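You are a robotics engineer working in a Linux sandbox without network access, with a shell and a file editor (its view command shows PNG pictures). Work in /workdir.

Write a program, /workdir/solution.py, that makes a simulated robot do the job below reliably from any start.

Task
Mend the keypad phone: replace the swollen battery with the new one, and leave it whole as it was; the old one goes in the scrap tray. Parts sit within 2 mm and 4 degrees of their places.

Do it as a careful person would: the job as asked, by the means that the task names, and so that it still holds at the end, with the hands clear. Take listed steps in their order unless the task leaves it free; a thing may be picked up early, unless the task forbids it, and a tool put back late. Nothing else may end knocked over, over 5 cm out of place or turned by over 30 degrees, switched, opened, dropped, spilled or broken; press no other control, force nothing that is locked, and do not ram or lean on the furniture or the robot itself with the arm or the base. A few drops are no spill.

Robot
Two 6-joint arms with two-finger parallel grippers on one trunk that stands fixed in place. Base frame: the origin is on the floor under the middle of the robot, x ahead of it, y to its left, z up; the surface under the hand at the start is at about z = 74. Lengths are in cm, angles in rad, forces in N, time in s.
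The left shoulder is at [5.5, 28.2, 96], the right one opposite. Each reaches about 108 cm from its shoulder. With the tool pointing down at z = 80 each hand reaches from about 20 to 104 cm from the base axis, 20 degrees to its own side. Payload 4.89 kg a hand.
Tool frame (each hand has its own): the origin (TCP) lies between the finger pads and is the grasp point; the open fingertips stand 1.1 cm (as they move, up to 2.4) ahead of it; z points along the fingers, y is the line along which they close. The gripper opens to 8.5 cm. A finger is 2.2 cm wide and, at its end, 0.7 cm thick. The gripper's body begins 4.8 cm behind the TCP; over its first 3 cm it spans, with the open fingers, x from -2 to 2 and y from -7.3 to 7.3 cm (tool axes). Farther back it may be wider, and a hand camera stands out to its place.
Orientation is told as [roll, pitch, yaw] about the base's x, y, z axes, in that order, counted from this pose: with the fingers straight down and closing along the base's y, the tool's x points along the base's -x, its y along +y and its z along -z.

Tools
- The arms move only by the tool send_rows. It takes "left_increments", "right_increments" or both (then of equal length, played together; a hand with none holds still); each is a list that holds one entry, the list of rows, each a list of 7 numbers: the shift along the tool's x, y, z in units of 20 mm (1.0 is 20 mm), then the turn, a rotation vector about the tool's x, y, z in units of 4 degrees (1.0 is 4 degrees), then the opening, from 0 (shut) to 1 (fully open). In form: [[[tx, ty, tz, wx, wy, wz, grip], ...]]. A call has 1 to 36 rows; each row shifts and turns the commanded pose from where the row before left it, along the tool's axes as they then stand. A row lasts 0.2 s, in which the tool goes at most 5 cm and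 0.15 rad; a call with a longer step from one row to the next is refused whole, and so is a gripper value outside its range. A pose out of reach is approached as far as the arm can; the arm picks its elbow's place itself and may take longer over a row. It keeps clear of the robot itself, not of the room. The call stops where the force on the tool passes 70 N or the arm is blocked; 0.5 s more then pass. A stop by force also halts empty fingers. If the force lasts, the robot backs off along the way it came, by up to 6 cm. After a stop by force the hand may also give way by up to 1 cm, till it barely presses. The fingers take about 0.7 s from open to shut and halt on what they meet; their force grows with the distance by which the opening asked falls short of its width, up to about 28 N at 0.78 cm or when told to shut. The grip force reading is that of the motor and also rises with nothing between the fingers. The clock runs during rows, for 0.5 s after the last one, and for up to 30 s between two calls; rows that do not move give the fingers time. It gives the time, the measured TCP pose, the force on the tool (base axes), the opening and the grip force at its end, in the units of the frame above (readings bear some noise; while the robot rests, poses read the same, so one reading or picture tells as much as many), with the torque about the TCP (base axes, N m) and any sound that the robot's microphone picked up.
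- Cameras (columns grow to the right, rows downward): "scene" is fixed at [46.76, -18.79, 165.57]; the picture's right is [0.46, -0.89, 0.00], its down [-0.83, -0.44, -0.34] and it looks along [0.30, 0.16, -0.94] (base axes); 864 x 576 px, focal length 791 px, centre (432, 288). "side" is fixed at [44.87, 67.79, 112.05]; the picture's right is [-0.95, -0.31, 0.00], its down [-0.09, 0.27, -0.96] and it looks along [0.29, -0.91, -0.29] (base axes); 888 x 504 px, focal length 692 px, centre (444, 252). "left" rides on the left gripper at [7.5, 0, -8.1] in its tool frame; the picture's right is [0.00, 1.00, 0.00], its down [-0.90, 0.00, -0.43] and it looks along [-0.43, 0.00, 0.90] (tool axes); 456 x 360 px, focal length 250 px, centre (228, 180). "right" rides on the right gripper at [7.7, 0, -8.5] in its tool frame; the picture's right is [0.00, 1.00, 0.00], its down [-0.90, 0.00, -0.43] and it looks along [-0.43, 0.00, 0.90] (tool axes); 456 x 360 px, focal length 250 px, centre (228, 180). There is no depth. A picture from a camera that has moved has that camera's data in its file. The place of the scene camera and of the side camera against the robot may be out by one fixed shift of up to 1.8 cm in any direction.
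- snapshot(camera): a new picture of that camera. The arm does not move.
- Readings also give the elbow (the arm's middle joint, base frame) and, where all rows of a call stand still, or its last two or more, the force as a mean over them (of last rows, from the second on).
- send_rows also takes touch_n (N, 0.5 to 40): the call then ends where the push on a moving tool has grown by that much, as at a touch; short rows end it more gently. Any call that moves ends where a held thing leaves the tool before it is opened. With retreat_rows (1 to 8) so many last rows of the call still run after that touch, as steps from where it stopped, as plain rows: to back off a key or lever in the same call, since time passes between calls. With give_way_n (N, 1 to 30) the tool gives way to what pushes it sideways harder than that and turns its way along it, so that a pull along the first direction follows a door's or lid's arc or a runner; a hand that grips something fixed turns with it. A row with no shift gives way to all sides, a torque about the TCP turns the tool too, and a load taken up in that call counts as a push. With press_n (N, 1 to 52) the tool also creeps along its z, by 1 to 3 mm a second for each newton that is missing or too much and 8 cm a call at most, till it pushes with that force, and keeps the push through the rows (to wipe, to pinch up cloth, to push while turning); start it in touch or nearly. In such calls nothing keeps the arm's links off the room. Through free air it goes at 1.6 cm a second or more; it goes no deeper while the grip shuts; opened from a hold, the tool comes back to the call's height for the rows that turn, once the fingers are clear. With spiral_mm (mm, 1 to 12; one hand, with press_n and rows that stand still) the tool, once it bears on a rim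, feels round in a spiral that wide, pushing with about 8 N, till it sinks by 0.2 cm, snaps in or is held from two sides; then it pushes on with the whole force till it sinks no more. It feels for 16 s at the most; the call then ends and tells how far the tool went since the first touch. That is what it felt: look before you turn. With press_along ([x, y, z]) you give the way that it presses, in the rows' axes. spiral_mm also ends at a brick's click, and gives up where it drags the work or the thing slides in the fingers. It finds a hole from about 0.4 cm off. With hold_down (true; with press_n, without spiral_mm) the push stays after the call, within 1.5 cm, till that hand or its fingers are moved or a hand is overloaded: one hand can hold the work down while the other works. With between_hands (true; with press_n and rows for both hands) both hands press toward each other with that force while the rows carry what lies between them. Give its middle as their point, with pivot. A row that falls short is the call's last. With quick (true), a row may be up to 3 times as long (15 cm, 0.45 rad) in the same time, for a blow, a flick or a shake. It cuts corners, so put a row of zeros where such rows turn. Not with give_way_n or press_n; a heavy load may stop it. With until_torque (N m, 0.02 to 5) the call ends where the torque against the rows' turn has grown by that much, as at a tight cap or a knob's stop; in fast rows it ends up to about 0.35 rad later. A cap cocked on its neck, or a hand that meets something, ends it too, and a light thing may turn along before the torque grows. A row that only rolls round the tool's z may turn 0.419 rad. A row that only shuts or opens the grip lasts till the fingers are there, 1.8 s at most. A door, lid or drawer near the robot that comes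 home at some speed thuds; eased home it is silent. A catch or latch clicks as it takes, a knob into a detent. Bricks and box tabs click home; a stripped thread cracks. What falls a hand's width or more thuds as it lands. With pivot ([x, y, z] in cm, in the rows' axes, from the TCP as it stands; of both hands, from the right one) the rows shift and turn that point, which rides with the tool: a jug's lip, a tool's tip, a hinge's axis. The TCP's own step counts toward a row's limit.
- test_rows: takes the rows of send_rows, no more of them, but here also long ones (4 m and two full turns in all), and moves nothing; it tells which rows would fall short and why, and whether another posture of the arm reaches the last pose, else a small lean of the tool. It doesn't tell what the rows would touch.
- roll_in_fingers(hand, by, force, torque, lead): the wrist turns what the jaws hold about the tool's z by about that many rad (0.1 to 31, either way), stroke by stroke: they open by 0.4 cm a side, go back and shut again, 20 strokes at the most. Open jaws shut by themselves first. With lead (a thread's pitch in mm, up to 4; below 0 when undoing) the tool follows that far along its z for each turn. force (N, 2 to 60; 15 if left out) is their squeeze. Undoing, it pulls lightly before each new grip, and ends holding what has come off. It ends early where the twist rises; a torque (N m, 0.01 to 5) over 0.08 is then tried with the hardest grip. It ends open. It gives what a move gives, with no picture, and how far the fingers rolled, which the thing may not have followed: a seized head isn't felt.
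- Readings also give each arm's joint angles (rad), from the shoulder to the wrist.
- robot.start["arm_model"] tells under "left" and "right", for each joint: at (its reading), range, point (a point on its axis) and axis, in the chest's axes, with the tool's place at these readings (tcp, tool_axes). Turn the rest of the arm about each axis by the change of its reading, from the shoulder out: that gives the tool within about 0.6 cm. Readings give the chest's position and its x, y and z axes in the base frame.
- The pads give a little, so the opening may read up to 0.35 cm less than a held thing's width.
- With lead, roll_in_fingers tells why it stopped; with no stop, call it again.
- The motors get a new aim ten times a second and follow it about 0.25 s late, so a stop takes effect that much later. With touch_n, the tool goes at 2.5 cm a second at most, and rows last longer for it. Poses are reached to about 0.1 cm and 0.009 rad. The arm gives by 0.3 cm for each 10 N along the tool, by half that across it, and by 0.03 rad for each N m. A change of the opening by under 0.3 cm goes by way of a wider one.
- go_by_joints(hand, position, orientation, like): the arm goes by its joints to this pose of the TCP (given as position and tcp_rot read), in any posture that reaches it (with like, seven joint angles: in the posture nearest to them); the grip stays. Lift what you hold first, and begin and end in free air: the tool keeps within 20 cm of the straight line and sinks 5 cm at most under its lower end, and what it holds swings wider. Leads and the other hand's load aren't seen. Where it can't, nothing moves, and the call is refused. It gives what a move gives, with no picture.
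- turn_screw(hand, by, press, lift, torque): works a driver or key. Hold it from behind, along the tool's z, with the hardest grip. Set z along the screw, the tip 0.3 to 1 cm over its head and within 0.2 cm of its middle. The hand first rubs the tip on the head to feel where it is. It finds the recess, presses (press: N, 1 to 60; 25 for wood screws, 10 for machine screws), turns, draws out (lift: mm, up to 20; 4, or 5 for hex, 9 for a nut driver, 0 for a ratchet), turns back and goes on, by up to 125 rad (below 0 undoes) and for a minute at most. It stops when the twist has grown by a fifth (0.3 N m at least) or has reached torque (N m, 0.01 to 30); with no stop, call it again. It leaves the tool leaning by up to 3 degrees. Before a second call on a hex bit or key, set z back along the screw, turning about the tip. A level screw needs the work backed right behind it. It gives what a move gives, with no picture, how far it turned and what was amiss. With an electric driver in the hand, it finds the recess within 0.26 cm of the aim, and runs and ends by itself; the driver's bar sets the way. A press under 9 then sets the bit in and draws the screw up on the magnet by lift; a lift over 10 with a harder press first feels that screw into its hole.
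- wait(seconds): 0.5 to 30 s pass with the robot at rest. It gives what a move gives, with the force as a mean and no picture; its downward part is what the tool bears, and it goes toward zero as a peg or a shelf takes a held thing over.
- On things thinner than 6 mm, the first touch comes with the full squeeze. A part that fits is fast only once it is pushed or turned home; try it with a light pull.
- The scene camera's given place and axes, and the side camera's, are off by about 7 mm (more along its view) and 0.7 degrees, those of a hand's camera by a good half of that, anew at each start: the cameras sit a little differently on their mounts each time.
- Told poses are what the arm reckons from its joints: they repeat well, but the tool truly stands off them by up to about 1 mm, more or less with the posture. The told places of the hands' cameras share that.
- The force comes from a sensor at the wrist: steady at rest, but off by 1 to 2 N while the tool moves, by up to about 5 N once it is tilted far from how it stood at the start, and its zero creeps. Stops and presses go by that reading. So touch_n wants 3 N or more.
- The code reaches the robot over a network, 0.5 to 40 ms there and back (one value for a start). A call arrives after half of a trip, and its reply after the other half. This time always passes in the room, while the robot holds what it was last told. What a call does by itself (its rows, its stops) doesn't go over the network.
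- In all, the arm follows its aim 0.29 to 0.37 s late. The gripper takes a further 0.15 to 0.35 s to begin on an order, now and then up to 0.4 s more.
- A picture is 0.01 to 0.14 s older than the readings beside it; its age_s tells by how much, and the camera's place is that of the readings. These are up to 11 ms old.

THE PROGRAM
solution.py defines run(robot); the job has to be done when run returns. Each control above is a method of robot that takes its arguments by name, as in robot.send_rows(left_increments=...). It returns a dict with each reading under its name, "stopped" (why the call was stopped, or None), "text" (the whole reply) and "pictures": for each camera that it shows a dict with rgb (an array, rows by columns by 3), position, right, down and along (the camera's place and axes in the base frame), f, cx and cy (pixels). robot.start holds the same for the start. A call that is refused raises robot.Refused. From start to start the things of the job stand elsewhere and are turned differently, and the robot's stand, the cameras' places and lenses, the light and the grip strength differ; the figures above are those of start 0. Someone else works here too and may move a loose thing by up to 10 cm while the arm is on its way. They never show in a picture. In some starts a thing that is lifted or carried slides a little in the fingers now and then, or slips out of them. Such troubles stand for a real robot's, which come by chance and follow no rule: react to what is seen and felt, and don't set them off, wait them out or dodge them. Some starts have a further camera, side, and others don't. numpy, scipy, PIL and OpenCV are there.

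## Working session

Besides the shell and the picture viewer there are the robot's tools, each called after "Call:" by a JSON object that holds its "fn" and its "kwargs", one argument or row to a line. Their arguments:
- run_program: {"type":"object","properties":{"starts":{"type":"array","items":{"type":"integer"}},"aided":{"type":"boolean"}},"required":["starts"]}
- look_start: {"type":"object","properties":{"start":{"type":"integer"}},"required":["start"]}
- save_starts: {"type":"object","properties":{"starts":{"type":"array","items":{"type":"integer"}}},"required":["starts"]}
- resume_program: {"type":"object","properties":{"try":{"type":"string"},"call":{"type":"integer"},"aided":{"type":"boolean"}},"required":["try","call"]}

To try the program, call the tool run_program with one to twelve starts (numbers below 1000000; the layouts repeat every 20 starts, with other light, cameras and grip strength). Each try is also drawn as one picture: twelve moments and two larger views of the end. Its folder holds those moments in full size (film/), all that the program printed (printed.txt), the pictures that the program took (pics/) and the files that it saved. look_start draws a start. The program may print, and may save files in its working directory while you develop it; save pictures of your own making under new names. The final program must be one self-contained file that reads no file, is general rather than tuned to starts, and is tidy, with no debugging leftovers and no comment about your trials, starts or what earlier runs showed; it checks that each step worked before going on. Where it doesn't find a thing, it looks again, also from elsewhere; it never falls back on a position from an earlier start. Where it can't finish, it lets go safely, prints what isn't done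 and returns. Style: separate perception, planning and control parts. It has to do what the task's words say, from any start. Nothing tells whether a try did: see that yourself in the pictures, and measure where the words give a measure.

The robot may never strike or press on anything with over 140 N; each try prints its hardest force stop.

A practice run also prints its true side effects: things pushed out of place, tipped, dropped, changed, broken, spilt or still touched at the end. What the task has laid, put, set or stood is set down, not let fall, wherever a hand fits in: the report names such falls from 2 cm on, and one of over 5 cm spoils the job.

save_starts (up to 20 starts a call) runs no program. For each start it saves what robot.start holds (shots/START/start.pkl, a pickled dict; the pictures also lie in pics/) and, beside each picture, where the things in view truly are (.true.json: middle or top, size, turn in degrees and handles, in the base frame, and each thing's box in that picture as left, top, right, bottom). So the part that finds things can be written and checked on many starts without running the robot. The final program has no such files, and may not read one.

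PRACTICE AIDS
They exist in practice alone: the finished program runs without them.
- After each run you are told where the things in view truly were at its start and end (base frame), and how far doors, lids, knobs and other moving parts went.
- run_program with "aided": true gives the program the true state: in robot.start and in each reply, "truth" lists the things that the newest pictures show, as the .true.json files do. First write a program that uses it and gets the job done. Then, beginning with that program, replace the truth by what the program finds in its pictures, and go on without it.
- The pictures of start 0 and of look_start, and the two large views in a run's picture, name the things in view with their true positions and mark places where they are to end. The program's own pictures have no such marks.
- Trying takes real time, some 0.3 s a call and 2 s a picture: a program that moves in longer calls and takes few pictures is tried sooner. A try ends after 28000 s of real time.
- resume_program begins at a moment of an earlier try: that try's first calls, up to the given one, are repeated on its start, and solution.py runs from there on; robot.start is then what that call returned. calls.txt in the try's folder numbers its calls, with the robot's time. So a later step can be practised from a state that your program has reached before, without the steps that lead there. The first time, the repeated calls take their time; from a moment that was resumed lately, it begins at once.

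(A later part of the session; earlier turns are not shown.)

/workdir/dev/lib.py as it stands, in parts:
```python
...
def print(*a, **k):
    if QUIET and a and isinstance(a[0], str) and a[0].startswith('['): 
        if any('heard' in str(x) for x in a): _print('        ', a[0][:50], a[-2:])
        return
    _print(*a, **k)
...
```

Call:
{"fn": "resume_program", "kwargs": {
  "try": "032_start0",
  "call": 175,
  "aided": true
}}

```text
start 0: the program ran to its end; ended at 280 s after 40 calls; force stops 0; side effects: none; picture: runs/033_start0/film.png
truly, at the start (base frame, cm): keypad phone middle [70.4, -7.8, 75.0], turned -107.0 degrees; new battery middle [75.0, 8.5, 75.6], turned -95.0 degrees; yellow back cover middle [70.0, -9.2, 75.5], turned -107.0 degrees; scrap top [77.5, -27.0, 74.4], turned -90.0 degrees; winding rod middle [80.6, 26.9, 79.2], turned -90.0 degrees; chuck body middle [67.5, 27.0, 75.4], turned -90.0 degrees; ball bearing middle [61.2, 27.0, 75.5], turned -90.0 degrees; tool housing middle [80.5, 20.0, 79.0], turned -90.0 degrees; collet middle [67.5, 20.0, 75.1], turned -90.0 degrees; knurled chuck nut middle [74.0, 23.5, 75.3], turned -90.0 degrees; nose piece middle [61.2, 20.0, 75.6], turned -90.0 degrees; grey parts board middle [71.0, 23.5, 75.4], turned -90.0 degrees; battery board middle [75.0, 8.5, 74.6], turned -95.0 degrees; scrap tray middle [77.5, -27.0, 75.2], turned -90.0 degrees; gearbox middle [80.5, 50.0, 76.6], turned -90.0 degrees; leaflet middle [98.4, 38.5, 87.3], turned -90.0 degrees
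truly, at the end (base frame, cm): keypad phone middle [70.2, -7.9, 75.0], turned -106.0 degrees; new battery middle [69.8, -9.2, 75.3], turned -106.0 degrees; battery seal middle [69.8, -9.2, 75.4], turned -106.0 degrees; yellow back cover middle [69.8, -9.2, 75.5], turned -107.0 degrees; battery board middle [75.0, 8.5, 74.6], turned -95.0 degrees; scrap tray middle [77.5, -27.0, 75.2], turned -90.0 degrees; ball bearing middle [61.2, 27.0, 75.5], turned -90.0 degrees; chuck body middle [67.5, 27.0, 75.4], turned -90.0 degrees; nose piece middle [61.2, 20.0, 75.6], turned -90.0 degrees; collet middle [67.5, 20.0, 75.1], turned -90.0 degrees; tool housing middle [80.5, 20.0, 79.0], turned -90.0 degrees; leaflet middle [100.4, -19.2, 87.3], turned -104.0 degrees; grey parts board middle [71.0, 23.5, 75.4], turned -90.0 degrees; knurled chuck nut middle [74.0, 23.5, 75.3], turned -90.0 degrees; winding rod middle [80.6, 26.9, 79.2], turned -90.0 degrees; grey parts board middle [71.0, 53.5, 74.6], turned -90.0 degrees
6] w=5.4 gf=27.9 stopped in row 11  
      {'d phone': ([70.3, -7.9, 75.0], [74.0, 76.1], -106.0, 0), 'k cover': ([70.0, -9.3, 75.6], [75.1, 76.2], -107.0, 0)}
[260.2] r  p=[69.97 -9.23 78.93] F=[ 0.1 -0.5 -0.2] w=5.4 gf=27.5 
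      {'d phone': ([70.3, -7.9, 75.0], [74.0, 76.1], -106.0, 0), 'k cover': ([70.0, -9.3, 77.1], [76.6, 77.6], -107.0, 0)}
[261.1] r  p=[69.73 -9.23 78.67] F=[ 0.  -0.8 -0.5] w=5.4 gf=27.8 
[263.5] r off 0.15 -0.00 p=[69.75 -9.21 77.57] F=[ 0.9  0.  -0.2] w=5.4 gf=27.7 stopped in row 10  
      {'d phone': ([70.2, -7.9, 75.0], [74.0, 76.1], -106.0, 0), 'k cover': ([69.8, -9.3, 75.8], [75.2, 76.3], -107.0, 0)}
[264.3] r  p=[69.75 -9.22 79.01] F=[-0.2 -0.2 -0.8] w=5.4 gf=27.7 
      {'d phone': ([70.2, -7.9, 75.0], [74.0, 76.1], -106.0, 0), 'k cover': ([69.7, -9.3, 77.2], [76.7, 77.8], -107.0, 0)}
[265.2] r  p=[69.86 -9.02 78.71] F=[ 0.1 -0.5 -0.3] w=5.4 gf=27.4 
[266.7] r off -0.15 0.00 p=[69.87 -9.01 78.35] F=[-0.2 -0.7  0.8] w=5.4 gf=27.5 stopped in row 5  
      {'d phone': ([70.2, -7.9, 75.0], [74.0, 76.1], -106.0, 0), 'k cover': ([69.9, -9.1, 76.6], [76.0, 77.1], -107.0, 0)}
[267.5] r  p=[69.84 -9.04 79.7 ] F=[ 0.  -0.3 -0.3] w=5.4 gf=27.9 
      {'d phone': ([70.2, -7.9, 75.0], [74.0, 76.1], -106.0, 0), 'k cover': ([69.9, -9.1, 77.9], [77.4, 78.4], -107.0, 0)}
[268.4] r  p=[69.81 -9.17 78.73] F=[-0.4 -0.2  0.2] w=5.4 gf=28.3 
[271.1] r off 0.00 0.00 p=[69.83 -9.16 77.37] F=[ 0.   0.  -1.8] w=5.4 gf=27.5 heard: snap | stopped in row 11  
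      {'d phone': ([70.2, -7.9, 75.1], [74.0, 76.2], -106.0, 0), 'k cover': ([69.8, -9.2, 75.6], [75.0, 76.1], -107.0, 0)}
[272.8] r  p=[69.85 -9.17 77.33] F=[-0.2 -0.5  0.4] w=5.4 gf=27.2 stopped in row 6  
      {'d phone': ([70.2, -7.9, 75.0], [74.0, 76.1], -106.0, 0), 'k cover': ([69.8, -9.2, 75.5], [75.0, 76.1], -107.0, 0)}
[274.6] r  p=[69.85 -9.16 77.33] F=[ 0.2 -0.3  0.6] w=5.4 gf=27.4 stopped in row 7  
      {'d phone': ([70.2, -7.9, 75.0], [74.0, 76.1], -106.0, 0), 'k cover': ([69.8, -9.2, 75.5], [75.0, 76.1], -107.0, 0)}
[276.8] r  p=[69.86 -9.16 77.32] F=[-0.2 -0.5  1. ] w=5.4 gf=27.7 stopped in row 8  
      {'d phone': ([70.2, -7.9, 75.0], [74.0, 76.1], -106.0, 0), 'k cover': ([69.8, -9.2, 75.5], [75.0, 76.1], -107.0, 0)}
[278.1] r  grip 0.82 p=[69.86 -9.16 77.32] F=[ 0.15 -0.15  0.25] w=6.98 gf=0.0 
[279.7] r  p=[69.74 -9.1  83.29] F=[ 0.3 -0.3  0.1] w=8.53 gf=0.1 
{'d phone': ([70.2, -7.9, 75.0], [74.0, 76.1], -106.0, 0), 'k cover': ([69.8, -9.2, 75.5], [75.0, 76.1], -107.0, 0)}
```

View /workdir/view/m.png

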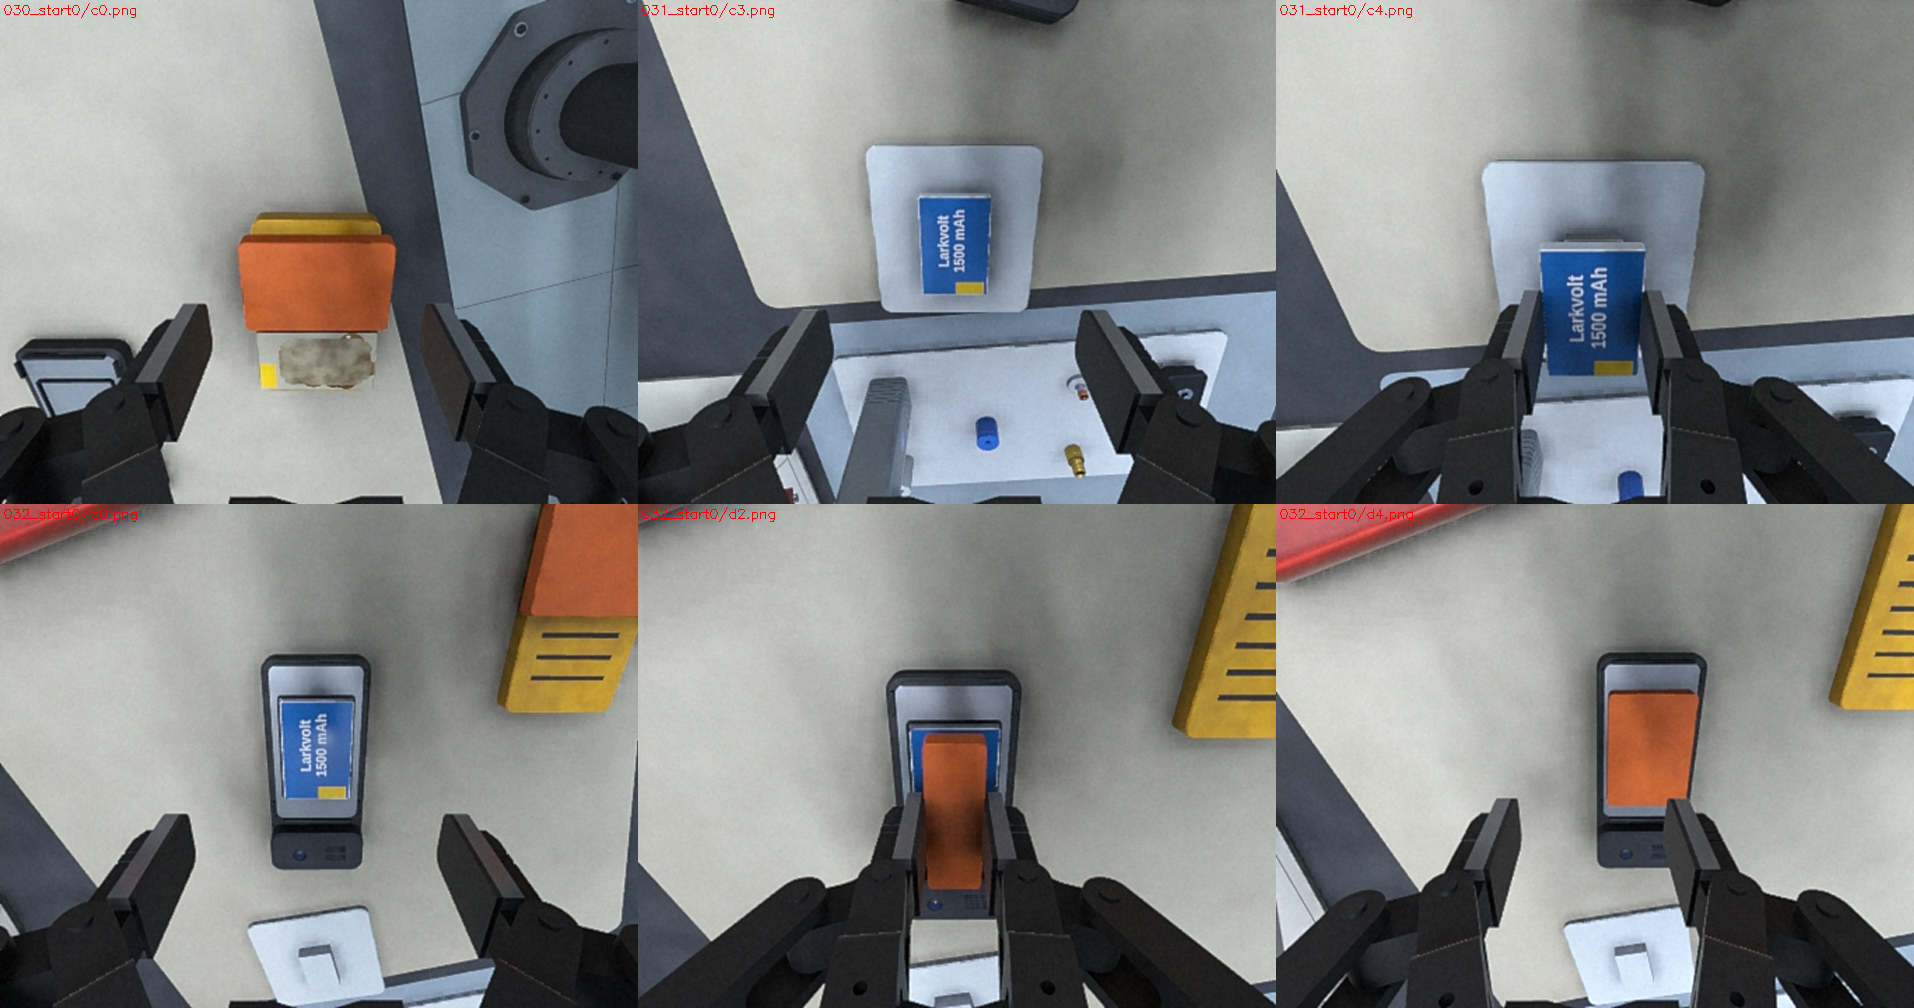

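```bash
cd /workdir && grep -A1 " off " runs/033_start0/printed.txt | cut -c1-200 | grep -v '^--'; python3 - <<'EOF'
import json,glob,numpy as np,pickle
for s in range(20):
    T={}
    for f in glob.glob(f'shots/{s}/pics/*.true.json'):
        d=json.load(open(f)); d=d['things'] if isinstance(d,dict) else d
        for t in d: T.setdefault(t['name'],[]).append(t)
    g=lambda n:(T[n][0].get('centre',T[n][0].get('top'))[:2],T[n][0]['yaw']) if n in T else None
    st=pickle.load(open(f'shots/{s}/start.pkl','rb'))
    lf=sorted({(tuple(t['centre'][:2]),t['yaw']) for t in T.get('leaflet',[]) if abs(t['centre'][1])<45})
    print(s,'ph',g('keypad phone'),'bat',g('new battery'),'tray',g('scrap tray'),'hous',g('tool housing'),'leaf',lf,'L',st['left_position'],'R',st['right_position'], st['chest position'] if 'chest position' in st else '')
print([t for t in T['leaflet']][:1])
EOF
```

```text
[238.1] r off 0.50 0.00 p=[69.67 -9.52 77.46] F=[ 0.3 -0.3 -0.2] w=5.4 gf=27.8 stopped in row 11  
      {'d phone': ([70.2, -7.8, 75.0], [74.0, 76.1], -107.0, 0), 'k cover': ([69.7, -9.6, 75.7], [75.1, 76.2], -107.0, 0)}
[242.6] r off 0.35 0.00 p=[69.76 -9.5  77.32] F=[-0.3 -0.5  1. ] w=5.4 gf=27.3 stopped in row 12  
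      {'d phone': ([70.2, -7.8, 75.0], [74.0, 76.1], -107.0, 0), 'k cover': ([69.7, -9.6, 75.5], [75.0, 76.1], -107.0, 0)}
[247.0] r off 0.00 0.40 p=[70.16 -9.24 77.51] F=[-0.2  0.  -0.1] w=5.4 gf=27.7 stopped in row 11  
      {'d phone': ([70.2, -7.8, 75.0], [74.0, 76.1], -107.0, 0), 'k cover': ([70.2, -9.3, 75.7], [75.2, 76.3], -107.0, 0)}
[251.0] r off 0.00 0.25 p=[70.03 -9.18 77.61] F=[ 0.  -0.6  0.6] w=5.4 gf=28.0 stopped in row 9  
      {'d phone': ([70.2, -7.8, 75.0], [74.0, 76.1], -107.0, 0), 'k cover': ([70.0, -9.3, 75.8], [75.3, 76.3], -107.0, 0)}
[255.1] r off 0.25 0.00 p=[69.75 -9.32 77.61] F=[ 0.2 -0.4  1. ] w=5.4 gf=28.0 stopped in row 10  
      {'d phone': ([70.2, -7.8, 75.0], [74.0, 76.1], -107.0, 0), 'k cover': ([69.8, -9.4, 75.8], [75.3, 76.4], -107.0, 0)}
[259.4] r off -0.00 0.15 p=[69.95 -9.22 77.44] F=[ 0.3 -0.5 -0.6] w=5.4 gf=27.9 stopped in row 11  
      {'d phone': ([70.3, -7.9, 75.0], [74.0, 76.1], -106.0, 0), 'k cover': ([70.0, -9.3, 75.6], [75.1, 76.2], -107.0, 0)}
[263.5] r off 0.15 -0.00 p=[69.75 -9.21 77.57] F=[ 0.9  0.  -0.2] w=5.4 gf=27.7 stopped in row 10  
      {'d phone': ([70.2, -7.9, 75.0], [74.0, 76.1], -106.0, 0), 'k cover': ([69.8, -9.3, 75.8], [75.2, 76.3], -107.0, 0)}
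[266.7] r off -0.15 0.00 p=[69.87 -9.01 78.35] F=[-0.2 -0.7  0.8] w=5.4 gf=27.5 stopped in row 5  
      {'d phone': ([70.2, -7.9, 75.0], [74.0, 76.1], -106.0, 0), 'k cover': ([69.9, -9.1, 76.6], [76.0, 77.1], -107.0, 0)}
[271.1] r off 0.00 0.00 p=[69.83 -9.16 77.37] F=[ 0.   0.  -1.8] w=5.4 gf=27.5 heard: snap | stopped in row 11  
      {'d phone': ([70.2, -7.9, 75.1], [74.0, 76.2], -106.0, 0), 'k cover': ([69.8, -9.2, 75.6], [75.0, 76.1], -107.0, 0)}
0 ph ([70.4, -7.8], -107.0) bat ([75.0, 8.5], -95.0) tray ([77.5, -27.0], -90.0) hous ([80.5, 20.0], -90.0) leaf [((98.4, 38.5), -90.0)] L [67.1, 26.45, 101.67] R [68.22, -34.2, 107.14] [-0.0, -0.02, 96.0]
1 ph ([64.8, -8.1], -67.0) bat ([63.9, 8.8], -108.0) tray ([72.5, -22.0], -90.0) hous ([75.5, 25.0], -90.0) leaf [((93.4, 43.5), -90.0)] L [59.1, 19.03, 99.74] R [50.8, -23.55, 108.47] [-0.0, 0.0, 96.01]
2 ph ([73.6, 3.0], -120.0) bat ([77.2, 19.8], -119.0) tray ([77.5, -12.0], -90.0) hous ([80.5, 35.0], -90.0) leaf [] L [62.81, 30.44, 99.49] R [54.1, -14.65, 104.24] [0.0, -0.01, 95.99]
3 ph ([68.8, -3.9], -117.0) bat ([62.9, 10.6], -71.0) tray ([72.5, -22.0], -90.0) hous ([75.5, 25.0], -90.0) leaf [] L [53.11, 17.92, 103.29] R [51.76, -30.25, 105.89] [0.02, 0.01, 96.01]
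4 ph ([79.9, -10.8], -79.0) bat ([74.3, 3.4], -104.0) tray ([77.5, -27.0], -90.0) hous ([80.5, 20.0], -90.0) leaf [((102.6, -15.2), -88.0)] L [57.41, 19.89, 105.36] R [64.93, -34.0, 99.03] [-0.02, 0.01, 95.99]
5 ph ([72.4, -5.6], -81.0) bat ([78.5, 9.7], -97.0) tray ([77.5, -22.0], -90.0) hous ([80.5, 25.0], -90.0) leaf [] L [56.77, 22.4, 101.84] R [68.09, -34.17, 99.82] [-0.01, -0.01, 96.0]
6 ph ([63.0, -2.6], -145.0) bat ([50.6, 15.1], -127.0) tray ([62.5, -17.0], -90.0) hous ([65.5, 30.0], -90.0) leaf [((84.6, 2.8), -79.0)] L [52.41, 19.92, 106.55] R [57.53, -25.72, 103.35] [-0.01, -0.0, 95.99]
7 ph ([71.2, 5.6], -113.0) bat ([73.0, 20.4], -108.0) tray ([77.5, -12.0], -90.0) hous ([80.5, 35.0], -90.0) leaf [] L [55.02, 30.26, 103.78] R [54.48, -24.78, 107.01] [-0.0, -0.01, 96.01]
8 ph ([70.9, 12.1], -62.0) bat ([65.3, 27.0], -71.0) tray ([72.5, -7.0], -90.0) hous ([75.5, 40.0], -90.0) leaf [] L [67.68, 41.04, 104.29] R [54.91, -11.26, 104.26] [0.0, -0.0, 96.01]
9 ph ([65.0, 14.1], -88.0) bat ([78.3, 23.5], -103.0) tray ([79.2, 4.1], 74.0) hous ([80.5, 40.0], -90.0) leaf [((102.6, 4.2), -99.0)] L [60.62, 39.68, 104.41] R [67.69, -15.77, 99.2] [0.0, -0.0, 96.01]
10 ph ([62.4, -9.4], -110.0) bat ([56.5, 7.7], -101.0) tray ([62.5, -27.0], -90.0) hous ([65.5, 20.0], -90.0) leaf [((83.4, 38.5), -90.0), ((84.7, -16.5), -101.0)] L [60.48, 18.82, 102.73] R [67.77, -41.52, 100.68] [-0.0, -0.01, 96.01]
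11 ph ([59.4, 13.0], -78.0) bat ([72.8, 23.9], -78.0) tray ([67.5, -7.0], -90.0) hous ([70.5, 40.0], -90.0) leaf [] L [57.12, 33.85, 101.59] R [53.26, -17.55, 98.94] [0.0, -0.01, 96.0]
12 ph ([72.6, -8.6], -101.0) bat ([60.9, 11.1], -118.0) tray ([60.7, -8.2], -179.0) hous ([70.5, 25.0], -90.0) leaf [((92.0, -3.9), -96.0)] L [54.62, 12.69, 107.56] R [65.0, -26.79, 106.02] [-0.02, 0.0, 96.01]
13 ph ([76.0, -0.6], -98.0) bat ([65.1, 16.3], -117.0) tray ([77.5, -17.0], -90.0) hous ([80.5, 30.0], -90.0) leaf [((97.3, -6.9), -85.0)] L [59.9, 29.32, 103.8] R [69.11, -28.24, 105.36] [0.0, -0.01, 95.99]
14 ph ([77.4, 2.9], -126.0) bat ([69.5, 20.7], -103.0) tray ([77.5, -12.0], -90.0) hous ([80.5, 35.0], -90.0) leaf [] L [67.96, 34.97, 106.23] R [58.15, -16.31, 105.77] [0.01, 0.01, 96.0]
15 ph ([58.2, -9.8], -159.0) bat ([63.6, 9.1], -122.0) tray ([62.5, -22.0], -90.0) hous ([65.5, 25.0], -90.0) leaf [((83.4, 43.5), -90.0), ((87.6, -10.4), -91.0)] L [67.53, 13.58, 99.05] R [62.68, -32.77, 107.72] [0.0, -0.01, 95.99]
16 ph ([66.4, 3.3], -104.0) bat ([78.6, 12.5], -58.0) tray ([77.5, -22.0], -90.0) hous ([80.5, 25.0], -90.0) leaf [((98.4, 43.5), -90.0)] L [69.65, 26.02, 99.49] R [53.17, -17.73, 107.04] [-0.0, -0.01, 95.99]
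17 ph ([47.5, 14.7], -91.0) bat ([61.1, 14.9], -119.0) tray ([62.5, -17.0], -90.0) hous ([65.5, 30.0], -90.0) leaf [((85.8, -6.5), -76.0)] L [53.81, 39.35, 102.82] R [61.97, -17.45, 103.45] [0.01, 0.01, 95.99]
18 ph ([67.7, 1.6], -109.0) bat ([64.9, 16.6], -92.0) tray ([72.5, -17.0], -90.0) hous ([75.5, 30.0], -90.0) leaf [] L [67.81, 32.72, 102.01] R [58.41, -17.96, 101.28] [0.01, 0.01, 96.01]
19 ph ([65.7, -10.3], -141.0) bat ([59.1, 5.2], -119.0) tray ([67.5, -27.0], -90.0) hous ([70.5, 20.0], -90.0) leaf [((88.4, 38.5), -90.0), ((90.1, -18.2), -77.0)] L [60.49, 12.5, 98.76] R [65.7, -37.6, 106.6] [0.02, -0.0, 96.0]
[{'name': 'leaflet', 'centre': [90.1, -18.2, 87.3], 'size': [42.0, 19.3, 26.5], 'yaw': -77.0, 'tilt': 0, 'foot_top_z': [74.0, 100.5], 'box': [468, 109, 844, 407]}]
```

View /workdir/view/scenes0.png

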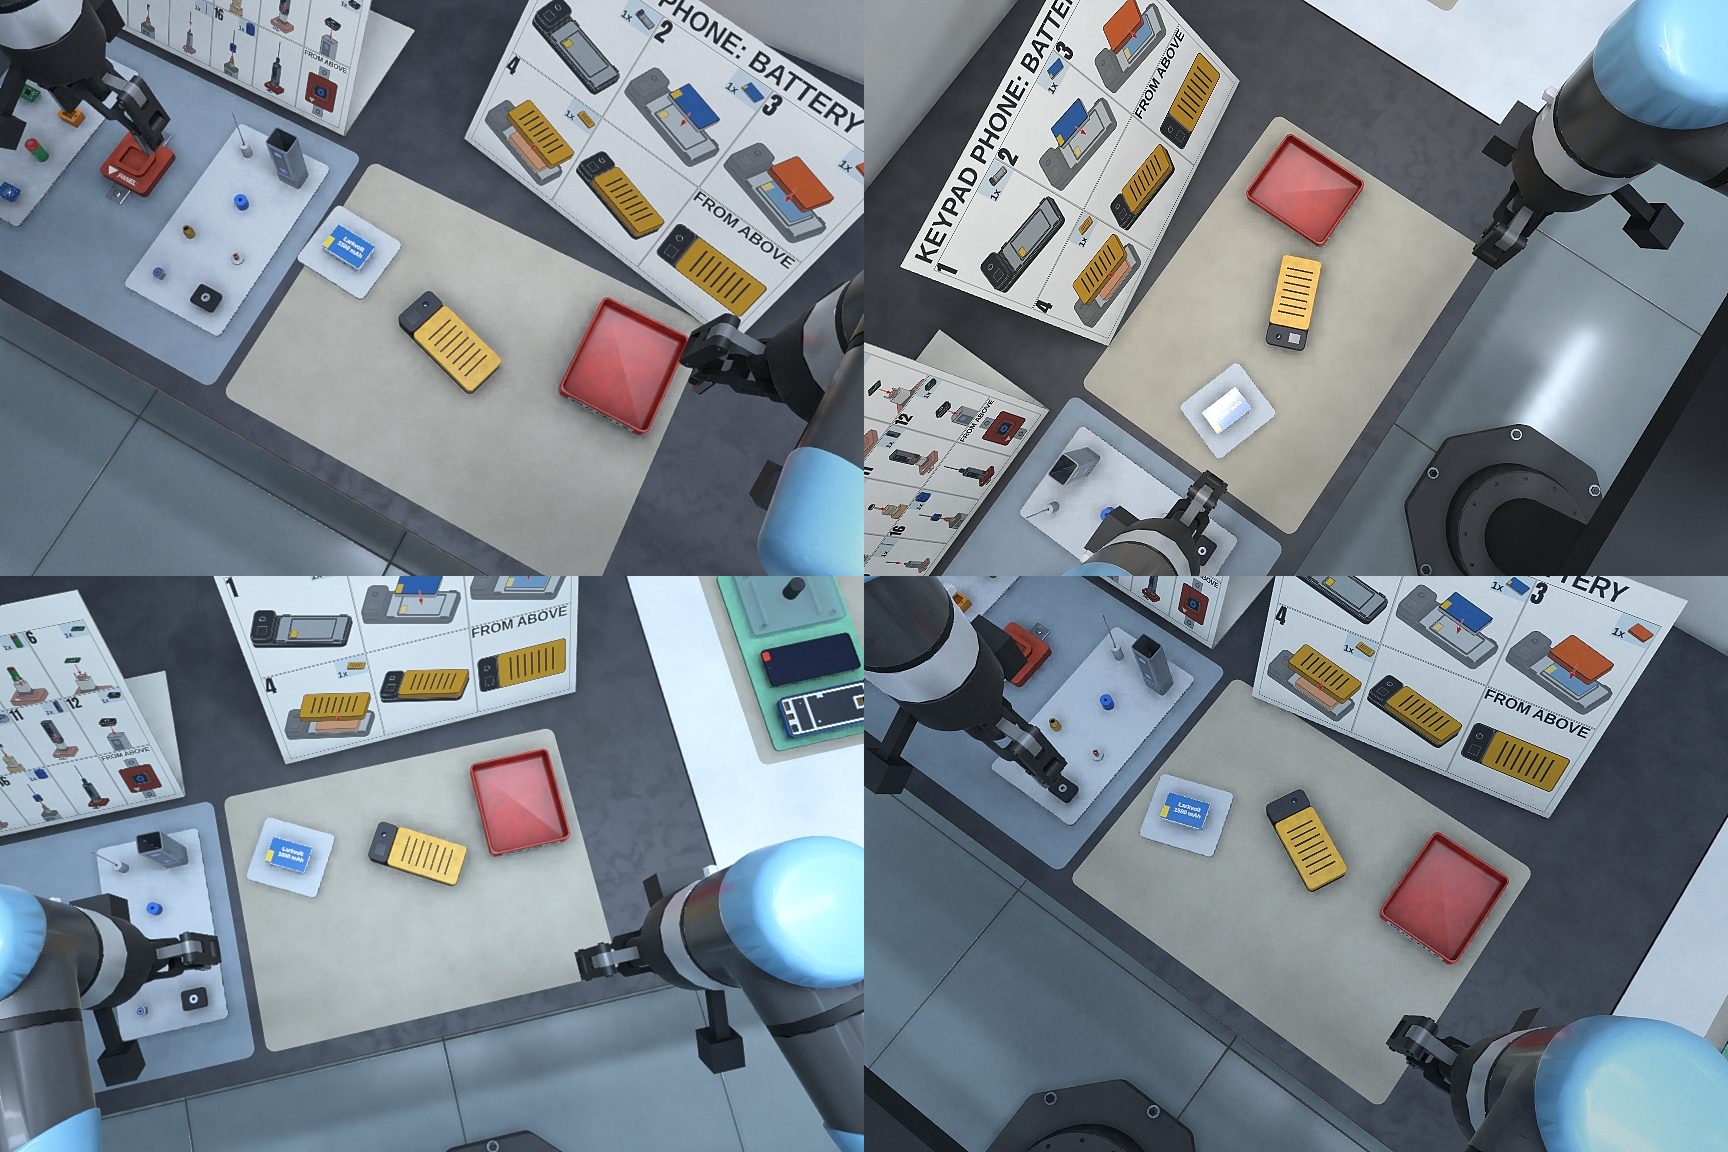

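```bash
cd /workdir; ls; ls dev runs | head -100; cat dev/lib.py dev/h.py
```

```text
dev
pics
runs
shots
solution.py
start0
view
dev:
ex1.py
ex10.py
ex11.py
ex12.py
ex13.py
ex14.py
ex15.py
ex16.py
ex17.py
ex18.py
ex19.py
ex2.py
ex20.py
ex21.py
ex22.py
ex3.py
ex4.py
ex5.py
ex6.py
ex7.py
ex8.py
ex9.py
h.py
lib.py
mont.py

runs:
002_start0
003_start0
004_start0
005_start0
006_start0
007_start0
008_start0
009_start0
010_start0
011_start0
012_start0
013_start0
014_start0
015_start0
016_start0
017_start0
018_start0
019_start0
020_start0
021_start0
022_start0
023_start0
024_start0
025_start0
026_start0
027_start0
028_start0
029_start0
030_start0
031_start0
032_start0
033_start0
import math, pickle
import numpy as np
import cv2
from scipy.spatial.transform import Rotation as Rot
np.set_printoptions(precision=2, suppress=True, linewidth=200)
DOWN = np.diag([-1.0, 1.0, -1.0])
def rz(a): return Rot.from_euler('z', a).as_matrix()
def ry(a): return Rot.from_euler('y', a).as_matrix()
def rx(a): return Rot.from_euler('x', a).as_matrix()

class Arm:
    def __init__(s, robot, side):
        s.robot, s.side = robot, side
        s.take(robot.start); s.grip = min(1, s.width/8.5) if s.gf < 8 else 0
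        s.cp, s.cR = s.p.copy(), s.R.copy()
    def take(s, r):
        s.r = r
        s.p = np.array(r[s.side+'_position'], float)
        s.R = Rot.from_euler('xyz', r[s.side+'_tcp_rot']).as_matrix() @ DOWN
        s.F = np.array(r.get(s.side+'_mean force', r[s.side+'_force'])); s.T = np.array(r[s.side+'_ft_torque'])
        s.width = r[s.side+'_grip_width']; s.gf = r[s.side+'_grip_force']
    def rows(s, p, R, step=4.0, ang=0.13, grip=None):
        p0, R0 = s.cp, s.cR
        g = s.grip if grip is None else grip
        d = np.asarray(p, float)-p0
        w = Rot.from_matrix(R0.T@R).as_rotvec()
        n = max(1, math.ceil(np.linalg.norm(d)/step), math.ceil(np.linalg.norm(w)/ang))
        out = []
        for i in range(n):
            Ri = R0@Rot.from_rotvec(w*i/n).as_matrix()
            out.append([*map(float, Ri.T@d/n/2), *map(float, w/n/math.radians(4)), float(g)])
        return out
    def send(s, rows, tag='', **k):
        for i in range(0, len(rows), 36):
            r = s.robot.send_rows(**{s.side+'_increments': [rows[i:i+36]]}, **k)
            s.take(r); s.grip = rows[i:i+36][-1][6]
            p0 = s.cp.copy()
            for row in rows[i:i+36]:
                s.cp = s.cp + s.cR@np.array(row[:3])*2
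                s.cR = s.cR@Rot.from_rotvec(np.array(row[3:6])*math.radians(4)).as_matrix()
            if r['stopped'] or 'press_n' in k:
                d = s.cp-p0
                if np.linalg.norm(d) > 1e-6 and 'press_n' not in k:
                    d /= np.linalg.norm(d); s.cp = p0 + d*(d@(s.p-p0))
                else: s.cp = s.p.copy()
                break
            if not k and np.linalg.norm(s.p-s.cp) < 0.25 and np.linalg.norm(s.F) < 3: s.cp = s.cp+0.5*(s.p-s.cp)
        o = 'left' if s.side=='right' else 'right'
        extra = r['text'].split('chest axes')[-1].split('\n',1)[1:] 
        print(f"[{r['clock']:.1f}] {s.side[0]} {tag} p={s.p} F={s.F} w={s.width} gf={s.gf}", *[e.replace('\n',' | ').replace('(right hand): the force on the tool changed by as much as was asked; the commanded pose now lies on the row','').replace("'s line, as far along as the tool got",'')[:230] for e in extra], {k: v for k, v in r.items() if 'sound' in k} or '')
        return r
    def go(s, p, R=None, step=4.0, ang=0.13, grip=None, tag='', still=0, **k):
        R = s.cR if R is None else R
        rows = s.rows(p, R, step, ang, grip)
        return s.send(rows+[[0,0,0,0,0,0,rows[-1][6]]]*still, tag=tag, **k)
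    def dz(s, d, **k): return s.go(s.cp+[0,0,d], **k)
    def set_grip(s, g, n=1, tag=''):
        return s.send([[0,0,0,0,0,0,g]]*n, tag=tag+f' grip {g:.2f}')
    def snap(s, name=None, cam=None):
        r = s.robot.snapshot(camera=cam or s.side)
        pic = r['pictures'][cam or s.side]
        if name:
            pickle.dump((pic, r.get('truth'), s.p, s.R), open(name+'.pkl','wb'))
            cv2.imwrite(name+'.png', pic['rgb'][..., ::-1])
        return pic, r

def things(r):
    t = r['truth']
    if isinstance(t, dict) and 'things' in t: t = t['things']
    return {x['name']: x for x in t}
def tip(w): return 1.06 + math.sqrt(5.715**2-(w/2-0.49)**2) - 4.3045
def show(r, keys=('phone','cover','batter','shield','plate','inner','orange')):
    for n,t in things(r).items():
        if any(k in n for k in keys): print('     ', n, t.get('centre', t.get('top')), t['size'], t['yaw'], t.get('tilt'), t.get('foot_top_z'))
CAM = np.array([7.7,0,-8.5]); AL = np.array([-0.43,0,0.9]); AL/=np.linalg.norm(AL)
def view(a, target, dist, R, name):
    p = np.asarray(target) - R@AL*dist - R@CAM
    a.go(p, R)
    return a.snap(name)
def brief(r, keys=('seal','swollen','phone')):
    return ' | '.join(f"{n[-8:]} {t.get('centre')} {t['yaw']} t{t.get('tilt')}" for n,t in things(r).items() if any(k in n for k in keys))
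def heard(r):
    return [l for l in r['text'].split('\n') if 'heard' in l]
QUIET = False
_print = print
def print(*a, **k):
    if QUIET and a and isinstance(a[0], str) and a[0].startswith('['): 
        if any('heard' in str(x) for x in a): _print('        ', a[0][:50], a[-2:])
        return
    _print(*a, **k)
def seal_w(pic, z):
    """width and length of the orange blob's top, in the picture's axes"""
    im = pic['rgb'].astype(float)
    s = (im[...,0]-im[...,2])/(im.sum(2)+20)
    m = ((s>0.33)&(im[...,1]<0.62*im[...,0])).astype(np.uint8)
    n, lab, st, cen = cv2.connectedComponentsWithStats(m)
    if n < 2: return None
    k = 1+np.argmax(st[1:,4]); ys, xs = np.nonzero(lab==k)
    d = pic['along']+np.outer((xs-pic['cx'])/pic['f'], pic['right'])+np.outer((ys-pic['cy'])/pic['f'], pic['down'])
    P = pic['position']+d*((z-pic['position'][2])/d[:,2])[:,None]
    ex = np.array(pic['right'][:2]); ey = np.array([-ex[1], ex[0]])
    a = P[:,:2]@ex; b = P[:,:2]@ey
    return round(float(a.max()-a.min()),2), round(float(b.max()-b.min()),2)
K = ('seal','swollen')
def pose(r, n):
    t = things(r)[n]; return np.array(t['centre']), math.radians(t['yaw']), t['tilt'], t
def hand_R(a, yaw, ref=1.0):
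    c = [rz(yaw+k*math.pi)@DOWN for k in (0,1)]
    return min(c, key=lambda R: np.linalg.norm(Rot.from_matrix(R@(rz(ref)@DOWN).T).as_rotvec()))
def around(a, h, op=5.5, wexp=3.8, dyaw=0, off=0):
    s, yaw, tilt, t = pose(a.r, 'battery seal')
    R = hand_R(a, yaw+dyaw, 0.6)
    s = s+R[:,0]*off
    a.go([s[0], s[1], max(a.cp[2], 78.5)], R, grip=op/8.5)
    a.go([s[0], s[1], 74+h+tip(wexp)], R, step=1.5)
def grab(a, h, op=5.5, wexp=3.8, dyaw=0):
    around(a, h, op, wexp, dyaw); a.set_grip(0)
def nested(a):
    s, ys, ts, _ = pose(a.r, 'battery seal'); b, yb, tb, _ = pose(a.r, 'swollen battery')
    return ts < 3 and s[2] < 74.56 and np.linalg.norm(s[:2]-b[:2]) < 0.5
def below(a):
    return round(a.p[2]-tip(a.width)-pose(a.r, 'battery seal')[3]['foot_top_z'][0],2)
def know(a):
    "a picture that shows both parts, so that the replies list them"
    return a.snap()
def park_and_seat(a, A=(57, 5.0), gap=0.07, op=1):
    s, ys, ts, t = pose(a.r, 'battery seal')
    a.go(a.cp+[0,0,1]); a.go(a.cp+[A[0]-s[0], A[1]-s[1], 0]); s, ys, ts, t = pose(a.r, 'battery seal')
    a.dz(74.08-t['foot_top_z'][0], step=1.5)
    a.set_grip(1)
    a.dz(2); s, ys, ts, t = pose(a.r, 'battery seal')
    if ts > 3 or s[2] > 74.6: print('BAD park', brief(a.r, K)); return False
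    grab(a, 0.12, wexp=2.1); a.dz(1.5)
    s, ys, ts, t = pose(a.r, 'battery seal'); b, yb, tb, _ = pose(a.r, 'swollen battery')
    m = f'   regrip {a.width} below {below(a)} tilt {ts}'
    d = (yb-ys+math.pi/2)%math.pi-math.pi/2
    a.go(a.cp+[b[0]-s[0], b[1]-s[1], 0], rz(d)@a.cR)
    s, ys, ts, t = pose(a.r, 'battery seal')
    a.go(a.cp+[b[0]-s[0], b[1]-s[1], 74.6+gap-t['foot_top_z'][0]], step=1)
    a.set_grip(op); a.dz(2)
    print(m, 'seated', nested(a), brief(a.r, K))
    return nested(a)
def both(a, b, pa, pb, Ra=None, Rb=None, ga=None, gb=None, n=1, still=0, tag='', **k):
    def rows(s, p, R, g):
        R = s.cR if R is None else R; g = s.grip if g is None else g
        d = np.asarray(p, float)-s.cp; w = Rot.from_matrix(s.cR.T@R).as_rotvec()
        out = [[*map(float, (s.cR@Rot.from_rotvec(w*i/n).as_matrix()).T@d/n/2), *map(float, w/n/math.radians(4)), float(g)] for i in range(n)]
        s.cp, s.cR, s.grip = np.asarray(p, float), R, g
        return out+[[0,0,0,0,0,0,float(g)]]*still
    r = a.robot.send_rows(**{a.side+'_increments': [rows(a, pa, Ra, ga)], b.side+'_increments': [rows(b, pb, Rb, gb)]}, **k)
    a.take(r); b.take(r)
    extra = r['text'].split('chest axes')[-1].split('\n',1)[1:]
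    _print(tag, *(f"{s.side[0]} e={s.p-s.cp} F={s.F} w={s.width} gf={s.gf} |" for s in (a, b)), *[e.replace('\n',' | ')[:230] for e in extra], r['stopped'] or '')
    return r
def path(a, pts, grip, **k):
    "one row to each point"
    rows = []; p = a.cp
    for q in pts:
        rows.append([*map(float, a.cR.T@(q-p)/2), 0,0,0, grip]); p = q
    return a.send(rows, **k)
def rel(a):
    c, yc, _, _ = pose(a.r, 'yellow back cover'); M = rz(yc).T; out = ''
    for n in ('battery seal', 'swollen battery'):
        if n in things(a.r):
            s, ys, ts, t = pose(a.r, n); d = M@(s-c)
            out += f" {n[-7:]} ({d[0]:.1f},{d[1]:.1f}) z{s[2]} y{(math.degrees(ys-yc))%180-90:.0f} t{ts} |"
    return out+f' cover {c} {math.degrees(yc):.0f}'
```

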